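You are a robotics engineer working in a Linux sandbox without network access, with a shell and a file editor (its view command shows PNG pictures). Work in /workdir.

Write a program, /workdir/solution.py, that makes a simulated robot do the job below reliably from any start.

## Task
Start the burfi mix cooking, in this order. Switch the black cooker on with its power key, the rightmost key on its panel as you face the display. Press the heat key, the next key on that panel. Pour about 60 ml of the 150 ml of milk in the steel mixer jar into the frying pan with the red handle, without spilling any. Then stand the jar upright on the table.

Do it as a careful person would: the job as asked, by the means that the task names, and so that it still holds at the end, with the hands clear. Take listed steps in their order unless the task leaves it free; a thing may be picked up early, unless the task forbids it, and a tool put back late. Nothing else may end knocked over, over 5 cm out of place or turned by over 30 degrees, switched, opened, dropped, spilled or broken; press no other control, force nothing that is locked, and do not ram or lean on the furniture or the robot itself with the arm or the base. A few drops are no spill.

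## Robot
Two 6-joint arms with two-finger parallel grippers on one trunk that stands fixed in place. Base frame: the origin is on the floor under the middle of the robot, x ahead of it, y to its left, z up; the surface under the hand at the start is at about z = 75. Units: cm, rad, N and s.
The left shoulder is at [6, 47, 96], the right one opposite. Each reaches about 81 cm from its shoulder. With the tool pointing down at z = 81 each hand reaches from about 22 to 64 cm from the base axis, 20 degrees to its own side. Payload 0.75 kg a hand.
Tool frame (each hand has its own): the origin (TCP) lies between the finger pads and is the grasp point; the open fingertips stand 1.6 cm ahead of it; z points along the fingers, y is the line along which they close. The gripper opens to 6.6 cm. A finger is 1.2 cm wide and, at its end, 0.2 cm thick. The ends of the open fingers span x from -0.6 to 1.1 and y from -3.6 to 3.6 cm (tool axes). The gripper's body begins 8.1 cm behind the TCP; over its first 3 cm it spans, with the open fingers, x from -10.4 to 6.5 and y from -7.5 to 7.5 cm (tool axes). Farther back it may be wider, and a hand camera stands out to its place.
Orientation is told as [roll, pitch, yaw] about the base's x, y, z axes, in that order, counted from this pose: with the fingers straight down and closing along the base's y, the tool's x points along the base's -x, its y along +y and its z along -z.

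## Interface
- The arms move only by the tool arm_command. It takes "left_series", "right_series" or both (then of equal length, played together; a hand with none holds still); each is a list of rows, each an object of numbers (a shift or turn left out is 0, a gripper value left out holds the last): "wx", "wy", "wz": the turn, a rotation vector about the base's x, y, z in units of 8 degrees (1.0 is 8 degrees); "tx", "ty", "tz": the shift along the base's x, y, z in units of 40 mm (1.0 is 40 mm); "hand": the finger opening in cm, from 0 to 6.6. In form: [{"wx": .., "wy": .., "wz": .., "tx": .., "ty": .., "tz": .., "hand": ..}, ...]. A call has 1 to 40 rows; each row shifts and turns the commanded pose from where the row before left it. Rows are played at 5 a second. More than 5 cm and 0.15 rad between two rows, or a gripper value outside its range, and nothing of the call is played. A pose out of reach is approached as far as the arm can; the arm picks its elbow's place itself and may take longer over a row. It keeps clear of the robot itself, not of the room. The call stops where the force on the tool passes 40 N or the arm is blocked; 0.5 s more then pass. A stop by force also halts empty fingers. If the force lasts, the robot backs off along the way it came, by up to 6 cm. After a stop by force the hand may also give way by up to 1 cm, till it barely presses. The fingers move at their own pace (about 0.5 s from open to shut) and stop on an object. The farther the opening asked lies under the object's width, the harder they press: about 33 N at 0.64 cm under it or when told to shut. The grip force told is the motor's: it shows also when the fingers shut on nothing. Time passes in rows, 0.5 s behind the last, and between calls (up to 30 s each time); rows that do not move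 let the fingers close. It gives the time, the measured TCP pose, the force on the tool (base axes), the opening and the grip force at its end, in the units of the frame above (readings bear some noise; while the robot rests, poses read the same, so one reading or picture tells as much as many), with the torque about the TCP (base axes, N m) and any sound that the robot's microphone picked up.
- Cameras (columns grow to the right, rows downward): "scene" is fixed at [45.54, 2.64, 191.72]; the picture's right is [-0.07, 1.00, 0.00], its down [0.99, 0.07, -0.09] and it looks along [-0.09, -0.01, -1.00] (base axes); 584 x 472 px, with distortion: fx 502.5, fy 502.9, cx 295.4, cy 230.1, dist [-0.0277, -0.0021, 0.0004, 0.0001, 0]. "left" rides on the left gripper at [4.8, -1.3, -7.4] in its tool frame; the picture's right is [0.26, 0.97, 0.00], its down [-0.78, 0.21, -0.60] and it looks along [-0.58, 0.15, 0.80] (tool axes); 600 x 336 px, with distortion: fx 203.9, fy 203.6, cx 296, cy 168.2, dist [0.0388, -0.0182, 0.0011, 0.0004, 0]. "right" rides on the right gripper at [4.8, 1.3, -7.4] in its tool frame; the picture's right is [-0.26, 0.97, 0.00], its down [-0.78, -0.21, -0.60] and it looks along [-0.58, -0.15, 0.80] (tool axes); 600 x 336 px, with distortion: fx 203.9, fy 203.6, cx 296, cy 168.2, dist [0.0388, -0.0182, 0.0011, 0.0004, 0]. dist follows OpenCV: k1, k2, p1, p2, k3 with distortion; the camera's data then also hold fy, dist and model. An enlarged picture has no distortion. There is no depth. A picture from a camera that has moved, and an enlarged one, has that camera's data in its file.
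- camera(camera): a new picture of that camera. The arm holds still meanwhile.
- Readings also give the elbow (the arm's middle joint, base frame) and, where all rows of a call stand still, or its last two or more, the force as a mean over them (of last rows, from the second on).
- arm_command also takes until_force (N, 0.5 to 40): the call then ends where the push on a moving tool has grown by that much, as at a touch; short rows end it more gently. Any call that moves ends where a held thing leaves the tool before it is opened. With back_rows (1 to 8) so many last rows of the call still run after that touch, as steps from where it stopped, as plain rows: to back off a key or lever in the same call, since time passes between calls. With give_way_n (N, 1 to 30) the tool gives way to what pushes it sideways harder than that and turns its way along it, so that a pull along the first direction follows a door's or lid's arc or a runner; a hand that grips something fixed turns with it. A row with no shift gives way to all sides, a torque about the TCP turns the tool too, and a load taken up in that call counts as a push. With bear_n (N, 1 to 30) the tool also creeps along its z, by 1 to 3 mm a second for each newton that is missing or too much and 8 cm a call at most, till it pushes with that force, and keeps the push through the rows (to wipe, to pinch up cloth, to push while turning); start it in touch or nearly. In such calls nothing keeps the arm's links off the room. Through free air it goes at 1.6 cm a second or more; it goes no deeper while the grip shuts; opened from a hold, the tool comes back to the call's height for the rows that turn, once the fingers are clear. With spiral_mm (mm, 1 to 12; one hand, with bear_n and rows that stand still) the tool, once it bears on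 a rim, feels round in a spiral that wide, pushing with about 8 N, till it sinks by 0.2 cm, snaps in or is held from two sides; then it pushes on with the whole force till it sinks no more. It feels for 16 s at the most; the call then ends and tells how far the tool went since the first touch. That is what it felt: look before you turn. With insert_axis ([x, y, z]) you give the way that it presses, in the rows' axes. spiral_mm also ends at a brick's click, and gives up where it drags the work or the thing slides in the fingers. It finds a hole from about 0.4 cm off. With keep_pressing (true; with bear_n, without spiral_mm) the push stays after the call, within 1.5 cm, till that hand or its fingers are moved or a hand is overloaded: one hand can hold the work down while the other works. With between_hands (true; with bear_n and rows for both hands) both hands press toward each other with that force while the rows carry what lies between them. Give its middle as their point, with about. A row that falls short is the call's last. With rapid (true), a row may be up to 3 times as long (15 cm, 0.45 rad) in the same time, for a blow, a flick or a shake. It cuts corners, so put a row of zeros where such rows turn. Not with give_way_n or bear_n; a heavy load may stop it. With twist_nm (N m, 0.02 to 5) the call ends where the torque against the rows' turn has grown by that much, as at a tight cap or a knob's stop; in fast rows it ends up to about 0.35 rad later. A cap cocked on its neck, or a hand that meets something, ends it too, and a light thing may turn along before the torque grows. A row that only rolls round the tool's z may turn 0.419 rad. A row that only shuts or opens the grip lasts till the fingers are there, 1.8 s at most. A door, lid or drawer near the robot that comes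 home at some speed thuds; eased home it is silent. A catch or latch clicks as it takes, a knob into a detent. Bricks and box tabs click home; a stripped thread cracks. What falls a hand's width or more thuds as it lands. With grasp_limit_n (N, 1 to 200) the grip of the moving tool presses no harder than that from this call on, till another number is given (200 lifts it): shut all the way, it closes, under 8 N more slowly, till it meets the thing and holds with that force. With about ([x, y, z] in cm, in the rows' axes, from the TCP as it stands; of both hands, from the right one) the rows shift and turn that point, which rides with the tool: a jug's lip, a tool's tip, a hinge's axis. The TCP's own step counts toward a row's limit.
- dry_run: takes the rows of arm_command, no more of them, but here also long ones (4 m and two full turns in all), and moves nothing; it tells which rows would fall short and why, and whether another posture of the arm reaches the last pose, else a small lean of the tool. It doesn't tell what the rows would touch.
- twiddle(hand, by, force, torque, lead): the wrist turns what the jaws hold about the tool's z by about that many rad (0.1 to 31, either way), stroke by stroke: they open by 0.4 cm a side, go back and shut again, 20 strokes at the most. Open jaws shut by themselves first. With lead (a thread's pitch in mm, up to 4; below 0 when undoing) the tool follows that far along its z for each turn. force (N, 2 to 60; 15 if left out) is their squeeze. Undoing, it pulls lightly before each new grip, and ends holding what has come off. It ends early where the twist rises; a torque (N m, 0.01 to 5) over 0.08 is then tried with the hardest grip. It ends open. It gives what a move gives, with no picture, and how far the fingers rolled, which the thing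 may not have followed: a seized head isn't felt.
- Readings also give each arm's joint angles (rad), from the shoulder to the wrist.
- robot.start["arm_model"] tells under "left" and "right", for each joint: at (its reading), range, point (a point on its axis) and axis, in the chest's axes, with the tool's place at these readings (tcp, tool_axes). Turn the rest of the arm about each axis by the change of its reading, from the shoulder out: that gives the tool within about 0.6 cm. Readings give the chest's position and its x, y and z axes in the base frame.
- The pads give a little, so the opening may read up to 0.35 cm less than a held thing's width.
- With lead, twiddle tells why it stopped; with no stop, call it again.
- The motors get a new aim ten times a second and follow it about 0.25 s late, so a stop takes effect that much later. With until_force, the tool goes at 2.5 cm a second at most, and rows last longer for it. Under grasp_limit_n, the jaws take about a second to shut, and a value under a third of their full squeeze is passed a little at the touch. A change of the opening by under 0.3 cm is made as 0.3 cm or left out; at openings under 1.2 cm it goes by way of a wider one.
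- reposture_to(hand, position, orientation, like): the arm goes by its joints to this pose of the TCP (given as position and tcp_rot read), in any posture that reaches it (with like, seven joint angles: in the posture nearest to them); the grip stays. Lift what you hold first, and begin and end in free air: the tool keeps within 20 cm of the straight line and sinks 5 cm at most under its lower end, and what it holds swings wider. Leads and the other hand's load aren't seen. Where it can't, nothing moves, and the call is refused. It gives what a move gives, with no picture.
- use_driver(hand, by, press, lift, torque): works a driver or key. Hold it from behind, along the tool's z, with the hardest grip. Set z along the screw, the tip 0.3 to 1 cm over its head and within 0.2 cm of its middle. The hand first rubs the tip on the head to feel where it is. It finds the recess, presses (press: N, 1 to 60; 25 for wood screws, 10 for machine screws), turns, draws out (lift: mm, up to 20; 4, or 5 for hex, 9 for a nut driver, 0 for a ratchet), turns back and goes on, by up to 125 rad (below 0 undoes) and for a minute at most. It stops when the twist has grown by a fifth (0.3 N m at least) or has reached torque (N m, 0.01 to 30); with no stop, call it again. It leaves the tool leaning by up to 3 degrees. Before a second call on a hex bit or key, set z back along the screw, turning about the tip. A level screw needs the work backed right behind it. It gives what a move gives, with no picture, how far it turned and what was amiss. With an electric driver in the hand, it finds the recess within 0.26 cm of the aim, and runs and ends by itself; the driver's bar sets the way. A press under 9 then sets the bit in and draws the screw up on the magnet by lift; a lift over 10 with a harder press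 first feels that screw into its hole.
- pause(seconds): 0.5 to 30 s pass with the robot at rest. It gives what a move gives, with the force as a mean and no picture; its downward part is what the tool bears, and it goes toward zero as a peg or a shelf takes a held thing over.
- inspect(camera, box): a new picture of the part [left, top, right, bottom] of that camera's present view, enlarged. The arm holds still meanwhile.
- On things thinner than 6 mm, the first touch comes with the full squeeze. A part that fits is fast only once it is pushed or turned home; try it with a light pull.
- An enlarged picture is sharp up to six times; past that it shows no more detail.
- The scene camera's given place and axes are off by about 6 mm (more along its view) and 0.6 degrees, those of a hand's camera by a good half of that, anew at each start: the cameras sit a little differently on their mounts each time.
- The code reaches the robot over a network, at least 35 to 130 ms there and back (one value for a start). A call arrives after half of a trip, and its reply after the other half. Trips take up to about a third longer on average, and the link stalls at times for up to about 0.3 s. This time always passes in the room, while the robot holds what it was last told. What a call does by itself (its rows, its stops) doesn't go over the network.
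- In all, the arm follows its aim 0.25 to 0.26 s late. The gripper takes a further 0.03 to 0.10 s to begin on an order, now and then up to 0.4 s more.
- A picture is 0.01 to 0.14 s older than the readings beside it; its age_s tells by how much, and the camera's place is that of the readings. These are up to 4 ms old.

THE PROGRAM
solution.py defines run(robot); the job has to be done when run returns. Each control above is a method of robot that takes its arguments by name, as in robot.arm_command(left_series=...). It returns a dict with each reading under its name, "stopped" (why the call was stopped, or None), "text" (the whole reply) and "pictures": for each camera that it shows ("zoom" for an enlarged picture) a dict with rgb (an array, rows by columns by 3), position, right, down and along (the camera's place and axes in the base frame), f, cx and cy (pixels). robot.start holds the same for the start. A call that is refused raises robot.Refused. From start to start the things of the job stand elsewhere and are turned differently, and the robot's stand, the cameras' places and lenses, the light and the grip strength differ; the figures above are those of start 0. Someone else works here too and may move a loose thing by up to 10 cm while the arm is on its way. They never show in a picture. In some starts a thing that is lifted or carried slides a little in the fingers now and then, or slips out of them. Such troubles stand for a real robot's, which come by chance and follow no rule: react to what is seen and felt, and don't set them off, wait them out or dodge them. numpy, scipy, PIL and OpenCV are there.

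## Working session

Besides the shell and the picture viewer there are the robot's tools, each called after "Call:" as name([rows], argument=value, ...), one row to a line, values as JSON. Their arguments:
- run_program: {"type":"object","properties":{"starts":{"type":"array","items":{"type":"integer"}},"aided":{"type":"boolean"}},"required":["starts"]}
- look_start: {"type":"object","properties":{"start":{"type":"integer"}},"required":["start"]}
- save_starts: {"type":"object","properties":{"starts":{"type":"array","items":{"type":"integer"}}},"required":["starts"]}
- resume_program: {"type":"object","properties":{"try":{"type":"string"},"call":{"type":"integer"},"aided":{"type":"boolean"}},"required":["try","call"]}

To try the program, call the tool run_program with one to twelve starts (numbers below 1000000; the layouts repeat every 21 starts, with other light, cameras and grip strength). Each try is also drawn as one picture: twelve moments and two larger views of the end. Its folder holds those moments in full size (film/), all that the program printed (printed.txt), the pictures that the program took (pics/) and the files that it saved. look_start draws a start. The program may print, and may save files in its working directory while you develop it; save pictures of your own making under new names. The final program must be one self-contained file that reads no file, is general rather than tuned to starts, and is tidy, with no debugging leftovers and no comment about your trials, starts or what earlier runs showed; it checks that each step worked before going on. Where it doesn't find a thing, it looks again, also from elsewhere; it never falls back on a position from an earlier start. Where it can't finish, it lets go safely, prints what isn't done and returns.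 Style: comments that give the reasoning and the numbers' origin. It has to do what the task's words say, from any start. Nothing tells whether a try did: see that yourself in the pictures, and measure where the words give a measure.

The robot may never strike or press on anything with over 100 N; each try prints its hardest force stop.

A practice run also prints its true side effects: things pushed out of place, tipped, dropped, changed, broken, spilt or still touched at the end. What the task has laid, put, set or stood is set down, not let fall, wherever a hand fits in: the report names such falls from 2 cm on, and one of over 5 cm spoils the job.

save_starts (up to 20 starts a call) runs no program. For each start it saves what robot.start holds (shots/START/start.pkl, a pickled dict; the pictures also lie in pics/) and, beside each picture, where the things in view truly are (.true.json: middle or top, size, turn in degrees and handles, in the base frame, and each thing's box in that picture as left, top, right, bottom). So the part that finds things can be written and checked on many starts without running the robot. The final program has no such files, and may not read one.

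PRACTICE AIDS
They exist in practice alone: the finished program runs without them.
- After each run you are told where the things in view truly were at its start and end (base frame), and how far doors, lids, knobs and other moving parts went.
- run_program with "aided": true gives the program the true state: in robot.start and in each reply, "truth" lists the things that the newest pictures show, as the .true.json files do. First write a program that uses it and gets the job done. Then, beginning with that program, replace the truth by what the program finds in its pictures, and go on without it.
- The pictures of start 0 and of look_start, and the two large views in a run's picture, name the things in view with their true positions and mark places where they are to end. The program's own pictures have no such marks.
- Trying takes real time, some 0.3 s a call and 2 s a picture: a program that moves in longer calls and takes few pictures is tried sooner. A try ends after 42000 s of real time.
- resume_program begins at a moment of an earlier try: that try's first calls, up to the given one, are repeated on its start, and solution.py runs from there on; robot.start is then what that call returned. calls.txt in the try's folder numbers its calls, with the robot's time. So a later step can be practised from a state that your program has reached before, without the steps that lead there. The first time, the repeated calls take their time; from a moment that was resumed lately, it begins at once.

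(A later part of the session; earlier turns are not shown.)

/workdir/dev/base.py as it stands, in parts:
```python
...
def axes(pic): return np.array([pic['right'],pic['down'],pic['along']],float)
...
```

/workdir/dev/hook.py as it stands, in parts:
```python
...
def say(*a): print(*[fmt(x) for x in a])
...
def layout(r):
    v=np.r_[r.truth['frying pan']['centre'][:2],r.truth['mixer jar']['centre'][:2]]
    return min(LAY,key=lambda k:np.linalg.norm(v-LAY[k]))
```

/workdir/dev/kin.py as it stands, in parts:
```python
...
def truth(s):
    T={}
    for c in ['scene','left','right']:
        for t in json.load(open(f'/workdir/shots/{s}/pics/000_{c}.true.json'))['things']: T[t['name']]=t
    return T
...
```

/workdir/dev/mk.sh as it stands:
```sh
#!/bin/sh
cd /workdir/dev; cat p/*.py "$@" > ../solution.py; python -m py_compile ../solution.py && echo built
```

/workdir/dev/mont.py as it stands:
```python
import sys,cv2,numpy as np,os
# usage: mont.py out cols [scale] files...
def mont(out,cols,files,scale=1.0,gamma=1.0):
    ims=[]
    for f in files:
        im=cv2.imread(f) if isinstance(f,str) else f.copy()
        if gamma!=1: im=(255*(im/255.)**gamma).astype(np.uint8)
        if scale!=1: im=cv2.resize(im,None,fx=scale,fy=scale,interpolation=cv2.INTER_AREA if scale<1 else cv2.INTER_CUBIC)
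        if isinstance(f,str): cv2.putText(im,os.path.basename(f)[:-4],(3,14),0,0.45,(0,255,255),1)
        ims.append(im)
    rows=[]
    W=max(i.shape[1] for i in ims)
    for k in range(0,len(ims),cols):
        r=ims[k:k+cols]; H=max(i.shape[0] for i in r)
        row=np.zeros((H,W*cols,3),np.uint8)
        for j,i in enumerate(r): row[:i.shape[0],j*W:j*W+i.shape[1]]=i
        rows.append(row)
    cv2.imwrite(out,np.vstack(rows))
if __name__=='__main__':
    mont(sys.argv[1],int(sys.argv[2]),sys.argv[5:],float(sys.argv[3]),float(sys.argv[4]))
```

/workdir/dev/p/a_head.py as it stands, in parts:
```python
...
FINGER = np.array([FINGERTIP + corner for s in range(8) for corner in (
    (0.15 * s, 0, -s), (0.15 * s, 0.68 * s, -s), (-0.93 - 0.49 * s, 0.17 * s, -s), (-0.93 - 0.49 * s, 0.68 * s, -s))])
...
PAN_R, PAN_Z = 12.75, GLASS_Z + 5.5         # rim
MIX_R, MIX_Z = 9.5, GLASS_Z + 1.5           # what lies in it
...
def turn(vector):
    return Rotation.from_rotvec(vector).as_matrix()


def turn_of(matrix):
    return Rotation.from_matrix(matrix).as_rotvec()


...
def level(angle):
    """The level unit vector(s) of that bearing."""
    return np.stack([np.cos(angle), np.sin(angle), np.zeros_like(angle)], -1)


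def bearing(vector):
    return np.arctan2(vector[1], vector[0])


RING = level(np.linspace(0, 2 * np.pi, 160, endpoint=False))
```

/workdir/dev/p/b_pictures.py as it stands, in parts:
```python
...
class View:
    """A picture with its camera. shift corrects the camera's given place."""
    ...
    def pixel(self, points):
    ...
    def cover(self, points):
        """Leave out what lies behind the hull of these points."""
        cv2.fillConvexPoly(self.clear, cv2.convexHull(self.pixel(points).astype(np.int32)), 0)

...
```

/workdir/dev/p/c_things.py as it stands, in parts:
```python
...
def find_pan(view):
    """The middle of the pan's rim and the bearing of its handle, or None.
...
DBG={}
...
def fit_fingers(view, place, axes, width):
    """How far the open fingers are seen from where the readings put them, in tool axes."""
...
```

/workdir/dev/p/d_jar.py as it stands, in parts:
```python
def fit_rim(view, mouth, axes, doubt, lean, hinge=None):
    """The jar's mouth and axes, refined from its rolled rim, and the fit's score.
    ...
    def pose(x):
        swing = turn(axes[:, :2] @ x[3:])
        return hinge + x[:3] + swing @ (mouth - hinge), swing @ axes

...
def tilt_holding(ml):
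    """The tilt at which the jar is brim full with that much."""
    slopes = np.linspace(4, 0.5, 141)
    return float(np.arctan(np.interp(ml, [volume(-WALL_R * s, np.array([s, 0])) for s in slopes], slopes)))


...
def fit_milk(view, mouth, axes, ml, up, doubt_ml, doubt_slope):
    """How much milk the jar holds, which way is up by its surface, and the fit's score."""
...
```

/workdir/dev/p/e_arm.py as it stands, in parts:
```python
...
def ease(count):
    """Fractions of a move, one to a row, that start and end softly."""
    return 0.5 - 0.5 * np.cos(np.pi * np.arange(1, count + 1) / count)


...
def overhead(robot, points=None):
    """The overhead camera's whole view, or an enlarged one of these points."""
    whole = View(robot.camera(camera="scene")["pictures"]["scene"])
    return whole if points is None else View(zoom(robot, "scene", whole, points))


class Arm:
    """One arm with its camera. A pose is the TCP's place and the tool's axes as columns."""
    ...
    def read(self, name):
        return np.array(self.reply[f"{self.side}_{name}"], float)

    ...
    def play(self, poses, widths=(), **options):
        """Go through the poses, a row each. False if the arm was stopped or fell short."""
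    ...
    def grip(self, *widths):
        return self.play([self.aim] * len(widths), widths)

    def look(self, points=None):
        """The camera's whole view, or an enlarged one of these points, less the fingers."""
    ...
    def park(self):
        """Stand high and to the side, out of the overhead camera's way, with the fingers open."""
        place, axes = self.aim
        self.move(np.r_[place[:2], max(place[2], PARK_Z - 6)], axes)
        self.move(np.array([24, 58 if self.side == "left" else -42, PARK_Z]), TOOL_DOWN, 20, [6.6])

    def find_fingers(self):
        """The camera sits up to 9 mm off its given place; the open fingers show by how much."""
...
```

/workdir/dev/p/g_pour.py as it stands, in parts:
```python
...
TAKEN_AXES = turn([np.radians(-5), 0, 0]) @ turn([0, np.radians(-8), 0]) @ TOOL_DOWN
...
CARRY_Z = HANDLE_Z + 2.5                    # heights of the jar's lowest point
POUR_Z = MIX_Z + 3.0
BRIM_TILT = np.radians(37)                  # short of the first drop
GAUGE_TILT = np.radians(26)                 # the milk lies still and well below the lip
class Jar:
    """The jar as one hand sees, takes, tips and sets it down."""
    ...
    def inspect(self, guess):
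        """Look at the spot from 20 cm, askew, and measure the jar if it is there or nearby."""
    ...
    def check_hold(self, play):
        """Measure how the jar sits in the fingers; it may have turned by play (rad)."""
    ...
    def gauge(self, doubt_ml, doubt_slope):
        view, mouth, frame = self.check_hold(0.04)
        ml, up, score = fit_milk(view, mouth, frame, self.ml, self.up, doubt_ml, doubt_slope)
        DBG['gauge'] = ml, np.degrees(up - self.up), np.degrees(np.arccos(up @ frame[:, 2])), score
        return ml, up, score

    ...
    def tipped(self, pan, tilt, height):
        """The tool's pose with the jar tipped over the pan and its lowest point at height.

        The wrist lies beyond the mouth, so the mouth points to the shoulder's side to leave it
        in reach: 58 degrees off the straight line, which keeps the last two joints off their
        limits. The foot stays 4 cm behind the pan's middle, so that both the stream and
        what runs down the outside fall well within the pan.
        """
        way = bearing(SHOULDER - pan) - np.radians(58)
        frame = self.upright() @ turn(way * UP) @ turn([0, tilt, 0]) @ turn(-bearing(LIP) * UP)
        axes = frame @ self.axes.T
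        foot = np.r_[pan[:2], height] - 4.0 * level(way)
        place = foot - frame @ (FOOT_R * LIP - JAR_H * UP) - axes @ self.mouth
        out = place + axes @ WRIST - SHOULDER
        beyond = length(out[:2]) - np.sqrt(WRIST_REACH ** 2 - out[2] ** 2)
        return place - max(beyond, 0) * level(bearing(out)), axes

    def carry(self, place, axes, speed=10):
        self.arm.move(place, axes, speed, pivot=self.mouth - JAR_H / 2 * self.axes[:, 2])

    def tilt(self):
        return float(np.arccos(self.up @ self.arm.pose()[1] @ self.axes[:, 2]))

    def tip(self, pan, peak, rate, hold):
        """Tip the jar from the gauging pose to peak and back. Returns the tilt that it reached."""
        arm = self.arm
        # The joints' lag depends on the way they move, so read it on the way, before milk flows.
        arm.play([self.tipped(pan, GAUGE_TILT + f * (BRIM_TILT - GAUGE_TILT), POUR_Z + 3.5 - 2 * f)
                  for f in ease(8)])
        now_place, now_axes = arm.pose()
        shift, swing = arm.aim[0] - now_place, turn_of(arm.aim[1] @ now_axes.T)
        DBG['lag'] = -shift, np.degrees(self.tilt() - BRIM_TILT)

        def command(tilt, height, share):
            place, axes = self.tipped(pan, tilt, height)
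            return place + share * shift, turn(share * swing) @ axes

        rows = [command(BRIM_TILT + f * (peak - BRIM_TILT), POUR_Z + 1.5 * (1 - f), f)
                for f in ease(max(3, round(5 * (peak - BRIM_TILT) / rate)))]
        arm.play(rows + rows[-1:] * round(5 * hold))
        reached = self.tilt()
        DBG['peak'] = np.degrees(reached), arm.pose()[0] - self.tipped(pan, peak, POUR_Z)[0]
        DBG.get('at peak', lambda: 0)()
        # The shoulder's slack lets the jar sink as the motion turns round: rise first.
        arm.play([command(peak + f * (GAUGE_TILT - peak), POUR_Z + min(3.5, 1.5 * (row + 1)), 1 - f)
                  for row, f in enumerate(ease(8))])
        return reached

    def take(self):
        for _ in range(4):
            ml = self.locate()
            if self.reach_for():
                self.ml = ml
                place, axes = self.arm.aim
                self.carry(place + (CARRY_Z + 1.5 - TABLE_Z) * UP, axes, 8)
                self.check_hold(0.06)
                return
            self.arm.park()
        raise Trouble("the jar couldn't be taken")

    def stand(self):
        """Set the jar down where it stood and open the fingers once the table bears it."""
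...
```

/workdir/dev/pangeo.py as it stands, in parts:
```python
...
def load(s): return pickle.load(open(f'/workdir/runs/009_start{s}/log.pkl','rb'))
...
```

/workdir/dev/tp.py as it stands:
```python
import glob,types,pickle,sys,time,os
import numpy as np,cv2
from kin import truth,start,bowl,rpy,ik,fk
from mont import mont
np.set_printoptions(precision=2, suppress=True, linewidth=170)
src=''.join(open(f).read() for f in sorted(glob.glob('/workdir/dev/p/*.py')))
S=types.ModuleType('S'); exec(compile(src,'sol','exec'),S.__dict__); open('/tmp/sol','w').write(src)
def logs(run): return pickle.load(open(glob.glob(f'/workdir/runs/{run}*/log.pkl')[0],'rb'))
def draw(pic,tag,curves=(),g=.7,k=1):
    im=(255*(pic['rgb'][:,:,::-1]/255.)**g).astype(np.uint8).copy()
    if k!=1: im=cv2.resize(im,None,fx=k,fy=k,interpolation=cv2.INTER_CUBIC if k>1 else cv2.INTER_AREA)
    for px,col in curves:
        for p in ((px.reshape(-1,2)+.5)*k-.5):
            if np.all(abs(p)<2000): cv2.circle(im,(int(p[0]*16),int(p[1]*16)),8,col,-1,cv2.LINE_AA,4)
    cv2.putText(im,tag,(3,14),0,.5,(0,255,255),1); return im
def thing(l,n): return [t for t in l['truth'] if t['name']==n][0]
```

View /workdir/view/a.png

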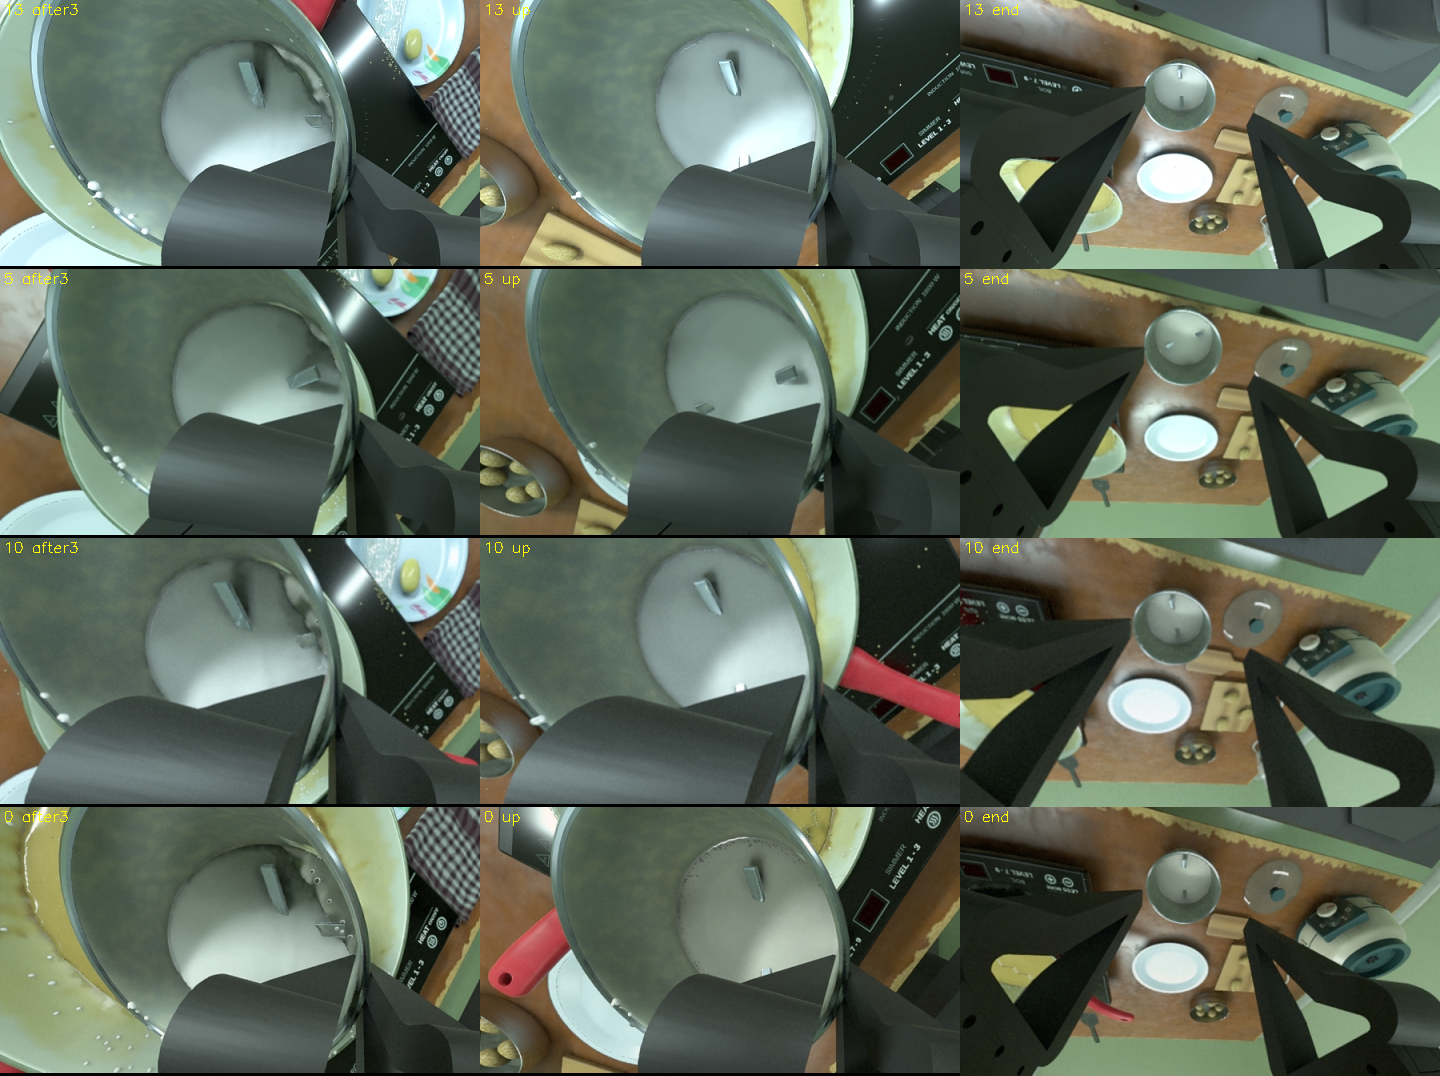

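```bash
cd /workdir/dev; cat > a_.py <<'E'
from tp import *
ims=[]
for k in (13,10,5,0):
    fs=sorted(glob.glob(f'/workdir/runs/014_start{k}/film/*.png'))
    L=pickle.load(open(f'/workdir/runs/014_start{k}/log.pkl','rb'))
    v=S.View([l for l in L if l['cam']=='scene' and 'dist' in l['pic']][0]['pic']); pan=S.find_pan(v)[0]; c=v.pixel(pan).astype(int)
    for f in fs[6:11]:
        im=cv2.imread(f); s=im.shape[1]/v.size[0]; x,y=(c*s).astype(int); h=int(115*s)
        im=cv2.copyMakeBorder(im,h,h,h,h,0)[y:y+2*h,x:x+2*h]; im=cv2.resize((255*(im/255.)**.8).astype(np.uint8),(300,300),interpolation=cv2.INTER_CUBIC)
        cv2.putText(im,f'{k} '+f[-8:-4],(3,14),0,.5,(0,255,255),1); ims.append(im)
    print(s)
mont('/workdir/view/a.png',5,ims)
E
python a_.py
```

```text
1.095890410958904
1.095890410958904
1.095890410958904
1.095890410958904
```

View /workdir/view/a.png

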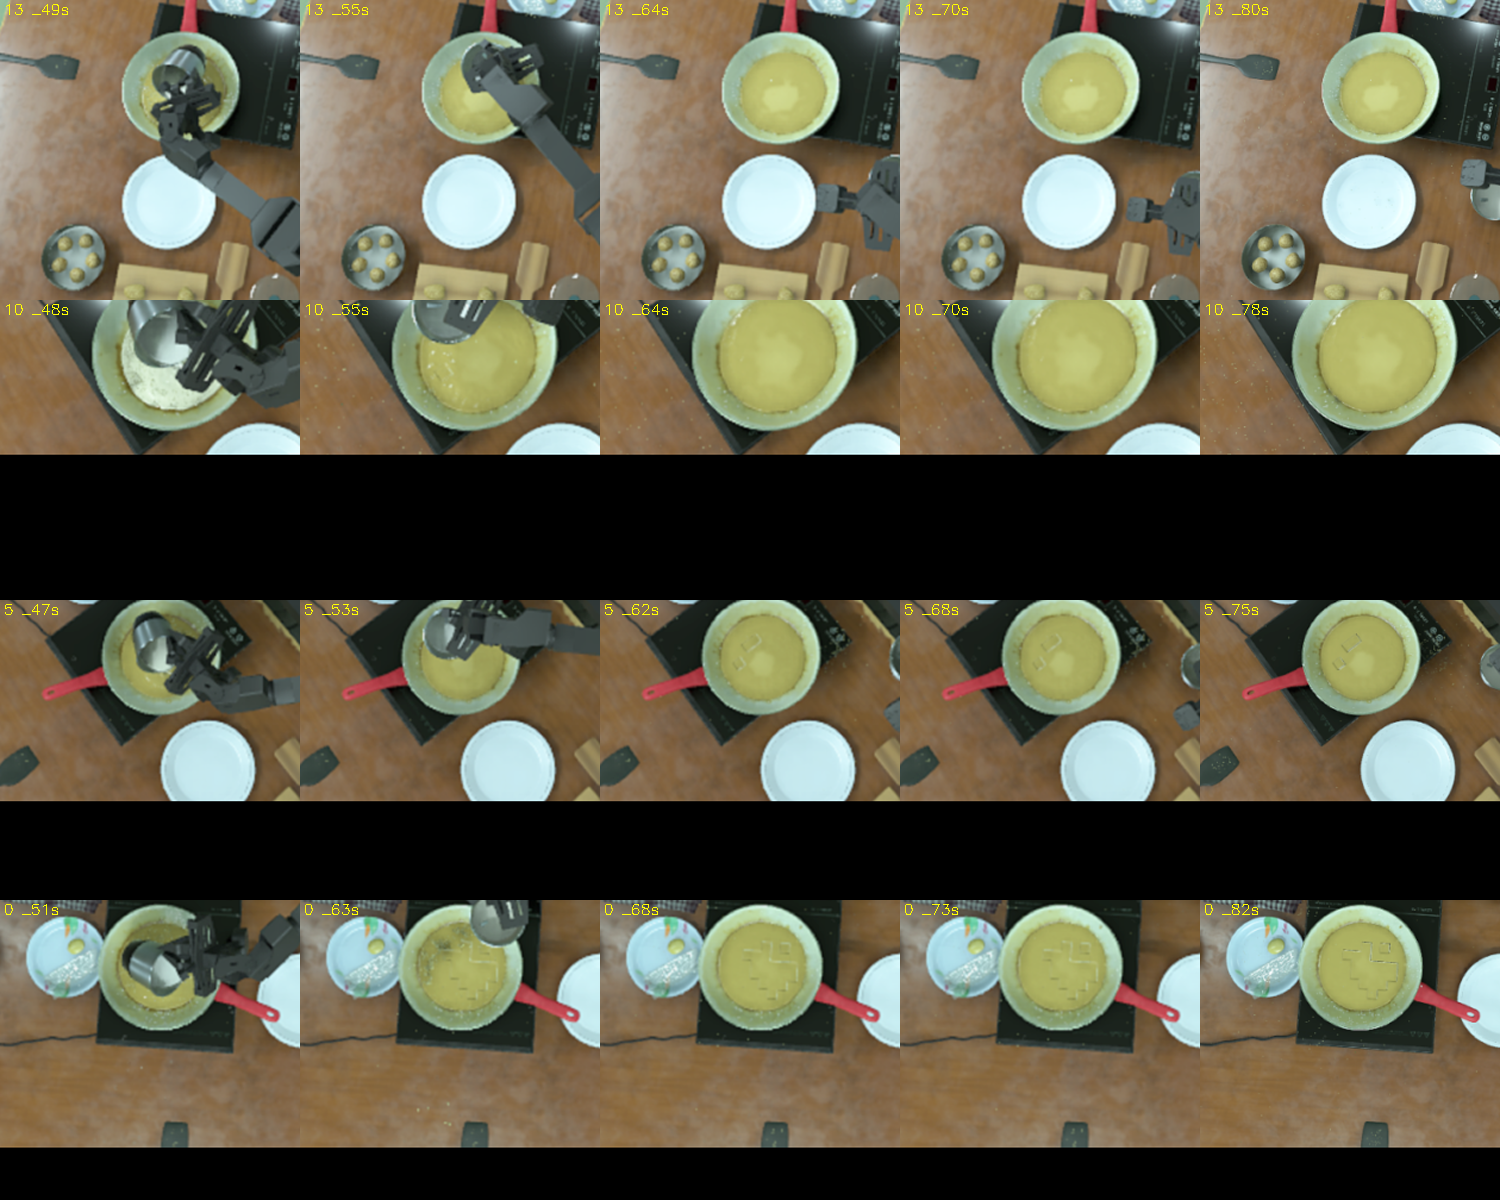

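```bash
cd /workdir/dev; cat > a_.py <<'E'
from tp import *
import inspect as I
sp={0:3,5:5,10:7,13:8,1:0,6:0,7:0,8:0,9:0,11:0}
ims=[]
for k in sp:
    L=pickle.load(open(f'/workdir/runs/014_start{k}/log.pkl','rb'))
    T=truth(k); T=list(T.values()) if isinstance(T,dict) else T
    t=[x for x in T if x['name']=='frying pan'][0]; yw=np.radians(t['yaw']); pan=(np.r_[t['centre'][:2],0]+S.turn([0,0,yw])@[-5.75,-1.05,0])
    o=[]
    for tag in('26b','peak','after0'):
        l=[l for l in L if l['tag']==tag][0]; j=thing(l,'mixer jar'); r=l['read']
        R=S.Rotation.from_euler('xyz',r['left_tcp_rot']).as_matrix()@S.TOOL_DOWN
        a=R@S.TAKEN_AXES[:,2]; way=S.bearing(a); th=np.radians(j['tilt']); F=S.turn(way*S.UP)@S.turn([0,th,0]); c=np.array(j['centre'])
        lip=c+F@[5,0,5.1]-pan; foot=c+F@[4.4,0,-5.1]-pan
        o.append(f"{tag}: lip {lip.round(1)} foot {foot.round(1)}" if tag=='peak' else f'footz {foot[2]:.1f}')
    print(k,sp[k],*o,'way',int(np.degrees(way)))
for k in (7,8,9,11,2,4):
    L=pickle.load(open(f'/workdir/runs/014_start{k}/log.pkl','rb')); ims.append(draw(L[-1]['pic'],str(k),g=.8,k=.85))
mont('/workdir/view/a.png',3,ims)
E
python a_.py
```

```text
0 3 footz 87.9 peak: lip [ 1.7  6.3 89.1] foot [-1.  -1.9 83.5] footz 81.5 way 63
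5 5 footz 87.7 peak: lip [ 1.8  4.3 90.1] foot [ 0.2 -4.3 84.8] footz 87.6 way 77
10 7 footz 87.4 peak: lip [-0.   3.4 90. ] foot [-0.8 -5.5 85.1] footz 87.3 way 82
13 8 footz 87.4 peak: lip [ 0.5  3.3 87.9] foot [-0.2 -5.5 82.7] footz 87.3 way 87
1 0 footz 88.7 peak: lip [ 4.6  1.5 92.8] foot [ 1.7 -6.7 87.5] footz 88.6 way 66
6 0 footz 88.2 peak: lip [ 2.1  5.7 91.5] foot [ 0.5 -3.  86.4] footz 88.1 way 82
7 0 footz 88.0 peak: lip [ 1.5  4.5 92.1] foot [ 0.3 -3.3 85.6] footz 87.9 way 86
8 0 footz 87.4 peak: lip [ 1.   4.5 87.3] foot [-0.1 -4.1 81.7] footz 84.3 way 80
9 0 footz 86.8 peak: lip [ 0.5  5.1 91.5] foot [-0.9 -3.5 86.2] footz 88.3 way 77
11 0 footz 88.3 peak: lip [ 0.9  3.9 89. ] foot [-0.7 -4.3 83.1] footz 88.0 way 77
```

View /workdir/view/a.png

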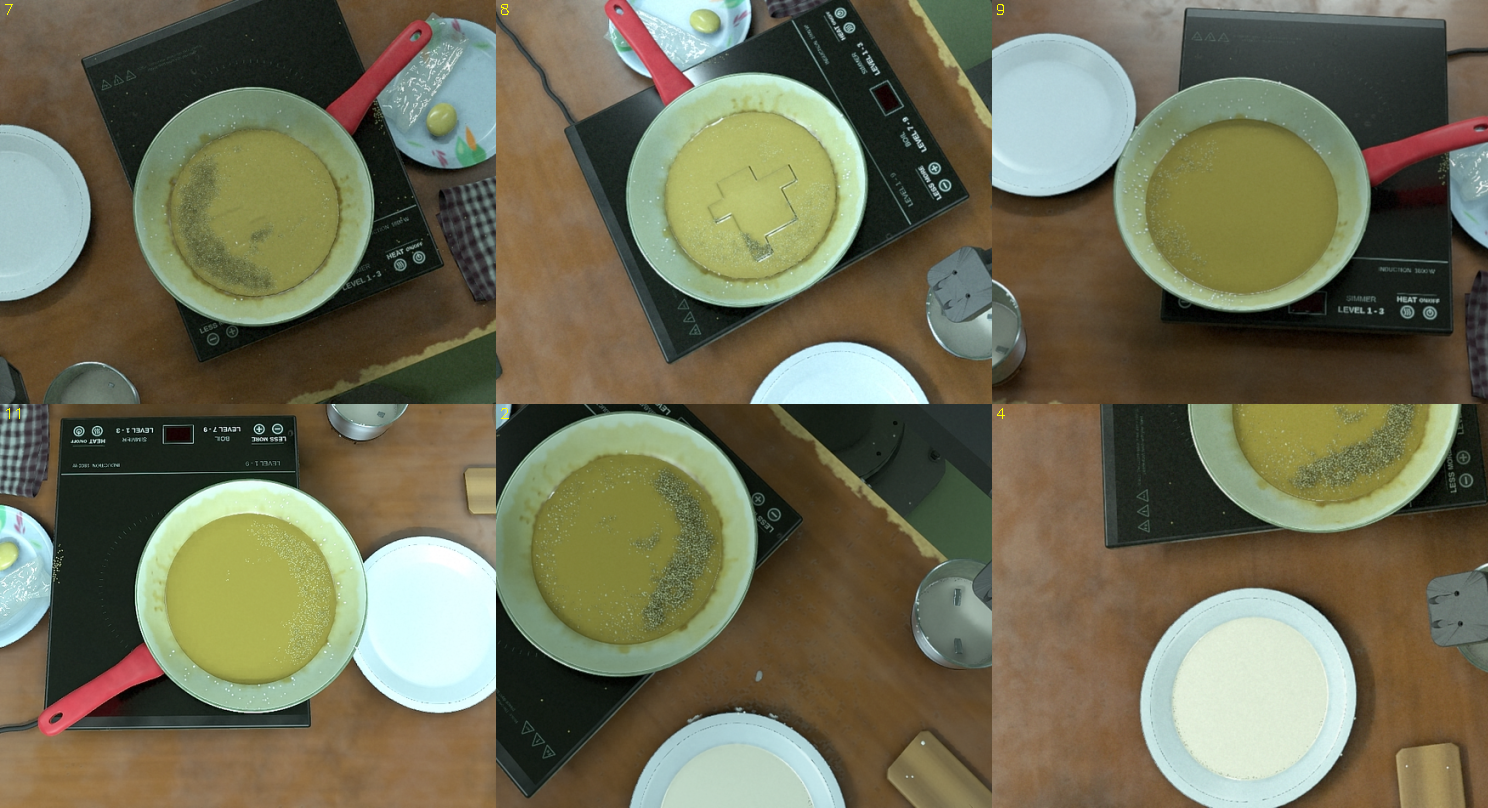

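```bash
cd /workdir/dev
cat >> tp.py <<'E'
def load(run,k): return pickle.load(open(f'/workdir/runs/{run}_start{k}/log.pkl','rb'))
def lpose(l):
    r=l['read']; return np.array(r['left_position']),S.Rotation.from_euler('xyz',r['left_tcp_rot']).as_matrix()@S.TOOL_DOWN
def mount_of(L):
    l=[l for l in L if l['cam']=='left' and 'dist' in l['pic']][1]; p,R=lpose(l)
    return -S.fit_fingers(S.View(l['pic']),p,R,l['read']['left_width'])[0]
def lview(l,mount):
    p,R=lpose(l); v=S.View(l['pic'],R@mount)
    for side in(-1,1): v.cover(p+((S.FINGER[S.FINGER[:,2]>-5]+[.1,l['read']['left_width']/2,0])*[1,side,1])@R.T)
    return v
def truepan(k):
    T=truth(k); T=list(T.values()) if isinstance(T,dict) else T
    t=[x for x in T if x['name']=='frying pan'][0]
    return np.r_[t['centre'][:2],S.PAN_Z]+S.turn([0,0,np.radians(t['yaw'])])@[-5.75,-1.05,0]
E
cat > t20.py <<'E'
from tp import *
fin={0:103.6,1:98.4,5:106.4,6:100,7:135.5,8:107.9,9:105.1,10:96,11:122.1,13:96,2:99.3,4:97.4}
ims=[]; C={}
for k in fin:
    L=load('014',k); m=mount_of(L); mouth,axes=S.TAKEN_MOUTH,S.TAKEN_AXES; up=S.UP; C[k]={}
    for l in L:
        if l['tag'] not in('8','26','26b','peak','after0','after1','after2','after3','up'): continue
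        p,R=lpose(l); v=lview(l,m)
        M,F,q=S.fit_rim(v,p+R@mouth,R@axes,.3,.06,hinge=p+R@S.PINCH); mouth,axes=(M-p)@R,R.T@F
        if l['tag'] in('8','26','26b'): ml,up,s=S.fit_milk(v,M,F,150,up,2,.05)
        C[k][l['tag']]=(v,M,F,up,thing(l,'mixer jar')['tilt'],l['pic'])
        if l['tag']=='peak':
            rim=S.DBG['rim']; ml,u,s=S.fit_milk(v,M,F,100,up,15,.12); px,seen=S.DBG['milk']
            print(k,'fin',fin[k],'fit',round(ml,1),'tilt',np.degrees([np.arccos(u@F[:,2]),np.arccos(up@F[:,2])]),'T',thing(l,'mixer jar')['tilt'],round(s,2),round(q,2),mouth,np.degrees(S.turn_of(axes@S.TAKEN_AXES.T)))
            floor=v.pixel(M+(S.RING*(S.WALL_R-S.TAPER*S.DEPTH)-S.DEPTH*S.UP)@F.T)
            ims.append(draw(l['pic'],str(k),[(px[seen][::2],(0,0,255)),(floor[::4],(0,255,0))],g=.6,k=.83))
mont('/workdir/view/a.png',3,ims)
pickle.dump({k:{t:x[1:] for t,x in c.items()} for k,c in C.items()},open('/tmp/c14.pkl','wb'))
E
python t20.py
```

```text
0 fin 103.6 fit 67.1 tilt [54.62 54.23] T 54 1.03 1.51 [ 0.44 -4.69 -0.51] [-1.84  1.77 -0.42]
1 fin 98.4 fit 84.3 tilt [53.67 55.38] T 55 1.13 1.48 [ 0.73 -4.65 -1.39] [-0.06  3.98 -0.35]
5 fin 106.4 fit 66.8 tilt [56.73 56.13] T 55 1.06 1.28 [ 0.27 -4.7  -1.08] [-3.93  0.08 -0.58]
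6 fin 100 fit 90.2 tilt [50.57 49.41] T 57 1.01 1.22 [ 0.73 -4.79 -0.53] [ 0.6  -3.39  0.57]
7 fin 135.5 fit 119.0 tilt [45.83 49.07] T 47 1.39 1.47 [ 0.41 -4.68 -0.58] [-2.79 -4.67  0.1 ]
8 fin 107.9 fit 93.5 tilt [52.86 54.63] T 54 1.47 1.55 [ 0.39 -4.65 -1.26] [-2.38 -0.35 -0.32]
9 fin 105.1 fit 94.8 tilt [53.13 55.82] T 55 1.2 1.43 [ 0.57 -4.75 -1.05] [-1.9   0.95 -0.35]
10 fin 96 fit 84.4 tilt [56.63 59.24] T 58 0.99 1.26 [ 0.75 -4.72 -1.36] [-5.11  1.33 -0.83]
11 fin 122.1 fit 106.6 tilt [49.78 51.93] T 51 1.28 1.5 [ 0.47 -4.72 -1.17] [-1.61 -0.35 -0.19]
13 fin 96 fit 92.5 tilt [55.88 55.06] T 56 1.27 1.53 [ 0.57 -4.66 -1.34] [-0.27 -1.    0.05]
2 fin 99.3 fit 88.3 tilt [53.41 54.65] T 55 1.25 1.59 [ 0.78 -4.74 -1.21] [-0.59  0.9  -0.15]
4 fin 97.4 fit 95.3 tilt [53.77 54.85] T 57 1.21 1.61 [ 0.69 -4.69 -1.29] [ 0.19 -0.49  0.07]
```

View /workdir/view/a.png

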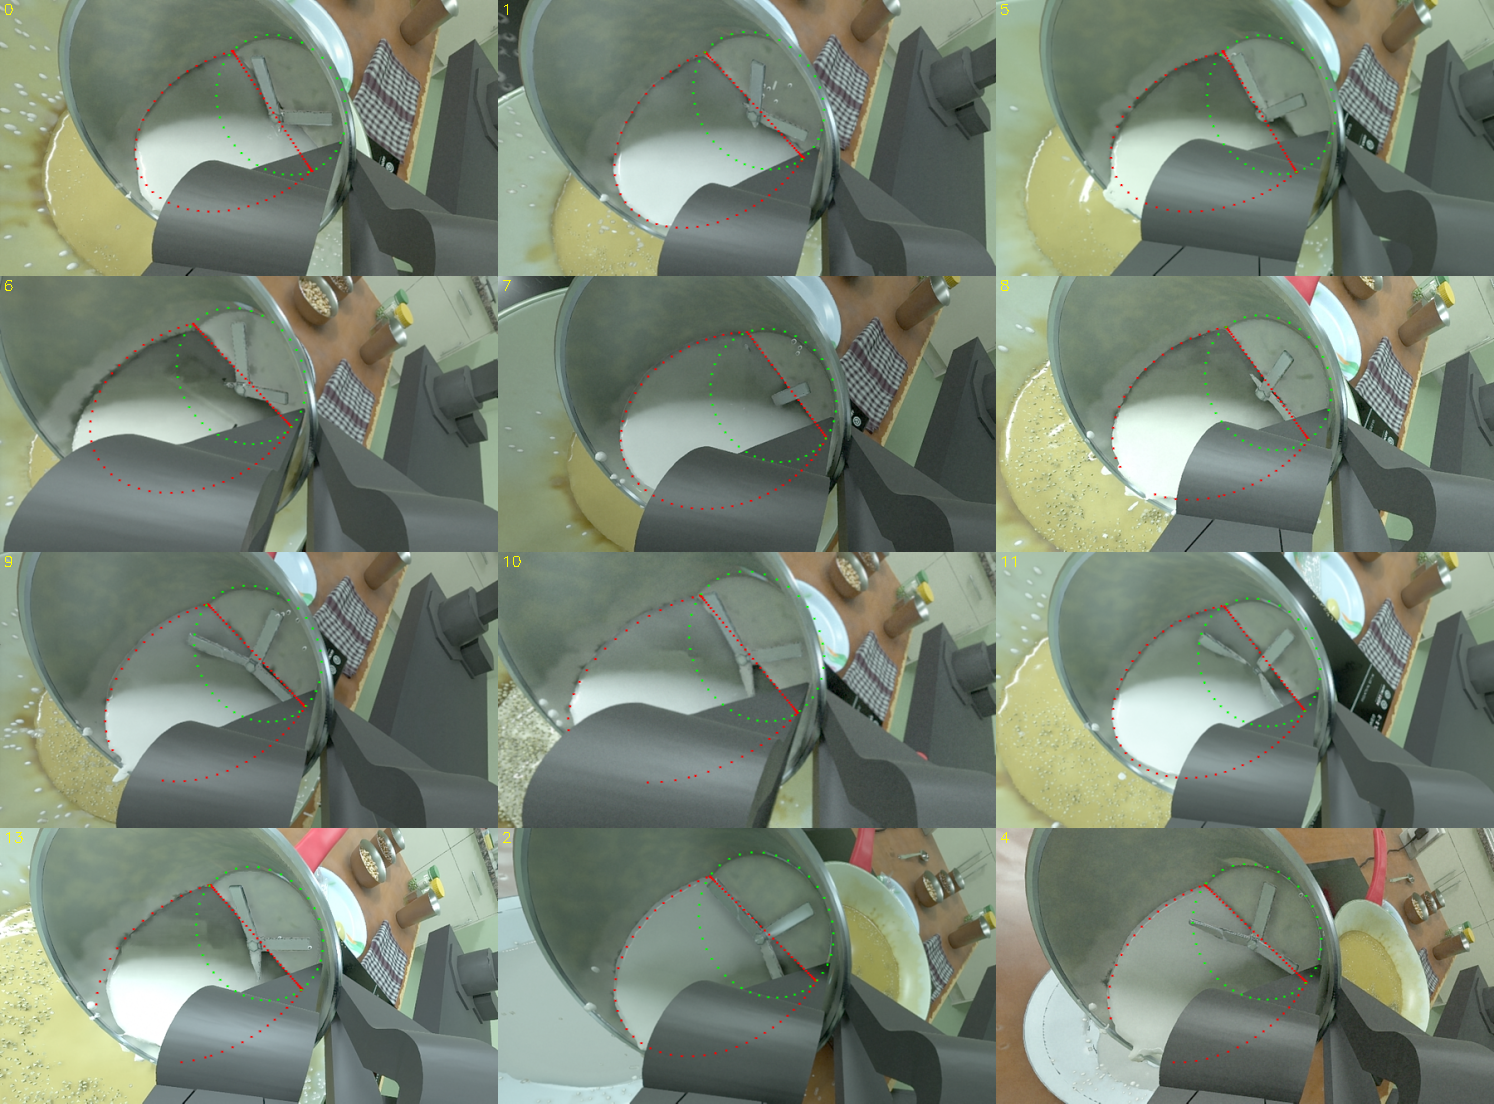

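```bash
cd /workdir/dev; cat > a_.py <<'E'
from tp import *
C=pickle.load(open('/tmp/c14.pkl','rb'))
for k,c in C.items():
    L=load('014',k); o=[]
    for t in('8','26b','peak','after0','up'):
        l=[l for l in L if l['tag']==t][0]; p,R=lpose(l); M,F=c[t][:2]
        rim=((M+S.RIM_R*F[:,1])-p)@R
        o.append(f"{t} {np.degrees(S.turn_of(R.T@F@S.TAKEN_AXES.T))[:2].round(0)} z{rim[2]:.1f}")
    print(k,*o,l['read']['left_width'],l['read']['left_grip_force'])
E
python a_.py; cat kin.py | head -60
```

```text
0 8 [-2.  2.] z-1.1 26b [-3.  2.] z-1.2 peak [-2.  2.] z-1.1 after0 [-2.  2.] z-1.0 up [-2.  1.] z-0.9 0.26 32.8
1 8 [0. 4.] z-1.8 26b [0. 4.] z-1.8 peak [-0.  4.] z-1.8 after0 [0. 4.] z-1.8 up [0. 4.] z-1.8 0.29 33.3
5 8 [-4. -0.] z-1.7 26b [-3. -0.] z-1.6 peak [-4.  0.] z-1.8 after0 [-3. -1.] z-1.6 up [-3. -0.] z-1.6 0.35 32.8
6 8 [-1.  1.] z-1.6 26b [-2. -4.] z-1.5 peak [ 1. -3.] z-0.9 after0 [-2. -0.] z-1.5 up [-3. -0.] z-1.6 0.36 33.3
7 8 [-3.  2.] z-1.1 26b [-2.  2.] z-1.0 peak [-3. -5.] z-1.2 after0 [-2. -6.] z-1.2 up [-3. -5.] z-1.2 0.35 33.0
8 8 [-2. -1.] z-1.8 26b [-2. -1.] z-1.8 peak [-2. -0.] z-1.9 after0 [-2. -1.] z-1.8 up [-2. -1.] z-1.8 0.3 26.2
9 8 [-1.  1.] z-1.5 26b [-2.  1.] z-1.6 peak [-2.  1.] z-1.6 after0 [-1.  1.] z-1.5 up [-0. -0.] z-1.4 0.39 33.0
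10 8 [-2.  1.] z-1.7 26b [-2.  1.] z-1.6 peak [-5.  1.] z-2.2 after0 [-2.  1.] z-1.7 up [-1.  0.] z-1.7 0.39 31.2
11 8 [-2.  0.] z-1.8 26b [-2. -0.] z-1.7 peak [-2. -0.] z-1.7 after0 [-2.  0.] z-1.8 up [-2. -0.] z-1.8 0.29 33.2
13 8 [-0. -1.] z-1.7 26b [-0. -1.] z-1.7 peak [-0. -1.] z-1.8 after0 [-0. -1.] z-1.8 up [ 0. -2.] z-1.7 0.28 28.3
2 8 [0. 2.] z-1.6 26b [-1.  2.] z-1.8 peak [-1.  1.] z-1.7 after0 [-1.  2.] z-1.8 up [-0.  1.] z-1.7 0.39 29.6
4 8 [-0.  1.] z-1.8 26b [-0.  0.] z-1.8 peak [ 0. -0.] z-1.7 after0 [-0.  0.] z-1.8 up [-0.  0.] z-1.8 0.29 33.2
import sys; sys.path.insert(0,'/workdir/dev')
from base import *
import json
from scipy.optimize import least_squares
def truth(s):
    T={}
    for c in ['scene','left','right']:
        for t in json.load(open(f'/workdir/shots/{s}/pics/000_{c}.true.json'))['things']: T[t['name']]=t
    return T
def start(s): return pickle.load(open(f'/workdir/shots/{s}/start.pkl','rb'))
AM=start(0)['arm_model']
def fk(h,q):
    m=AM[h]; R=np.eye(3); t=np.zeros(3); pts=[]
    for i in range(7):
        a=np.array(m['axis'][i]); p=np.array(m['point'][i]); pts.append(R@p+t+[0,0,96])
        Ri=rv(a*(q[i]-m['at'][i])); t=R@(p-Ri@p)+t; R=R@Ri
    return R@np.array(m['tcp'])+t+[0,0,96], R@np.array(m['tool_axes']).T, pts
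def ik(h,p,R,q0=None):
    q0=np.array(AM[h]['at'] if q0 is None else q0); I=[0,1,3,4,5,6]
    def f(x):
        q=q0.copy(); q[I]=x; pp,RR,_=fk(h,q); return np.r_[pp-p,20*logr(RR@R.T)]
    r=least_squares(f,q0[I]); q=q0.copy(); q[I]=r.x
    return q,np.linalg.norm(r.fun)
def bowl(t):
    y=np.radians(t['yaw']); c,s=np.cos(y),np.sin(y); o=np.array([-5.75,-1.05])
    return np.array(t['centre'][:2])+[c*o[0]-s*o[1],s*o[0]+c*o[1]]
if __name__=='__main__':
    for s in range(21):
        T=truth(s); b=bowl(T['frying pan']); hk=np.array(T['heat key']['centre'][:2]); hd=np.array(T['frying pan']['handles'][0][:2])
        v=b-[6,47]
        print(s,b.round(1),'rel cooker',(b-T['induction cooker']['centre'][:2]).round(1),'D',np.hypot(*v).round(1),'az',np.degrees(np.arctan2(v[1],v[0])).round(),'to heat',np.linalg.norm(b-hk).round(1),'handle dir',np.degrees(np.arctan2(*(hd-b)[::-1])).round(),'hd-heat',(hd-hk).round(1))
```

```bash
cd /workdir/dev; python - <<'E'
s=open('p/g_pour.py').read()
a=s.index('    def tip(self'); b=s.index('    def take(self')
s=s[:a]+'''    def tip(self, pan, peak, rate, hold):
        """Tip the jar from the brim to peak, let it run, and right it again."""
        arm = self.arm
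        aim = BRIM_TILT
        # The joints' lag depends on the way they move, so it is read once more near the peak.
        for goal in (peak - np.radians(5), peak):
            start, aim = aim, aim + goal - self.tilt()
            count = max(2, round(5 * (aim - start) / rate))
            rows = [self.tipped(pan, start + f * (aim - start), POUR_Z) for f in ease(count)]
            if not arm.play(rows + rows[-1:] * round(5 * hold * (goal == peak))):
                break
            DBG.setdefault('peak', []).append((np.degrees(self.tilt()), (arm.pose()[0] - arm.aim[0])[2]))
        DBG.get('at peak', lambda: 0)()
        arm.play([self.tipped(pan, aim + f * (GAUGE_TILT - aim), POUR_Z + min(2, row + 1))
                  for row, f in enumerate(ease(8))])

'''+s[b:]
s=s.replace("POUR_Z = MIX_Z + 3.0","POUR_Z = MIX_Z + 6.3").replace("np.radians(37)  ","np.radians(39)  ").replace("- 4.0 * level(way)","- 7.0 * level(way)")
open('p/g_pour.py','w').write(s)
E
cat > x4.py <<'E'
def go(r):
    k=layout(r)
    left,right=Arm(r,'left'),Arm(r,'right')
    for a in(left,right): a.park()
    left.find_fingers()
    pan=find_pan(overhead(r))[0]
    if k==4: pan=np.array([40,21,PAN_Z])
    J=Jar(r,left); r.tag='jar'
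    def info(t):
        j=r.truth['mixer jar']; say(t,DBG['gauge'][0],DBG['gauge'][2],DBG['gauge'][3],'T',j['tilt'])
    J.take(); say('ml0',J.ml)
    r.tag='8'; J.carry(*J.tipped(pan,.15,CARRY_Z+1.5)); left.look(); J.check_hold(.04)
    r.tag='26'; J.carry(*J.tipped(pan,GAUGE_TILT,POUR_Z+2),8); left.grip(*[0]*5); left.look(); ml,J.up,q=J.gauge(1,.06); info('26')
    r.tag='39'; J.carry(*J.tipped(pan,BRIM_TILT,POUR_Z),5); left.grip(*[0]*5); left.look(); ml,J.up,q=J.gauge(1,.04); info('39')
    def at_peak():
        r.tag='peak'; left.look(); p,R=left.pose(); left.look(p+(J.mouth+6.5*RING@J.axes.T)@R.T); DBG['T']=r.truth['mixer jar']['tilt']
    DBG['at peak']=at_peak
    peak=tilt_holding(J.ml-60-12)
    J.tip(pan,peak,np.radians(10),2); say('aim',np.degrees(peak),DBG['peak'],'T',DBG['T'])
    J.ml-=60; r.tag='after'; left.look()
    r.tag='up'; J.carry(*J.tipped(pan,.15,CARRY_Z+1.5)); J.check_hold(.06)
    r.tag='back'; J.stand()
    r.tag='end'; say('ml',J.inspect(J.stood_at),DBG['inspect'][3]); overhead(r,pan+22*RING)
E
./mk.sh hook.py x4.py
```

```text
built
```

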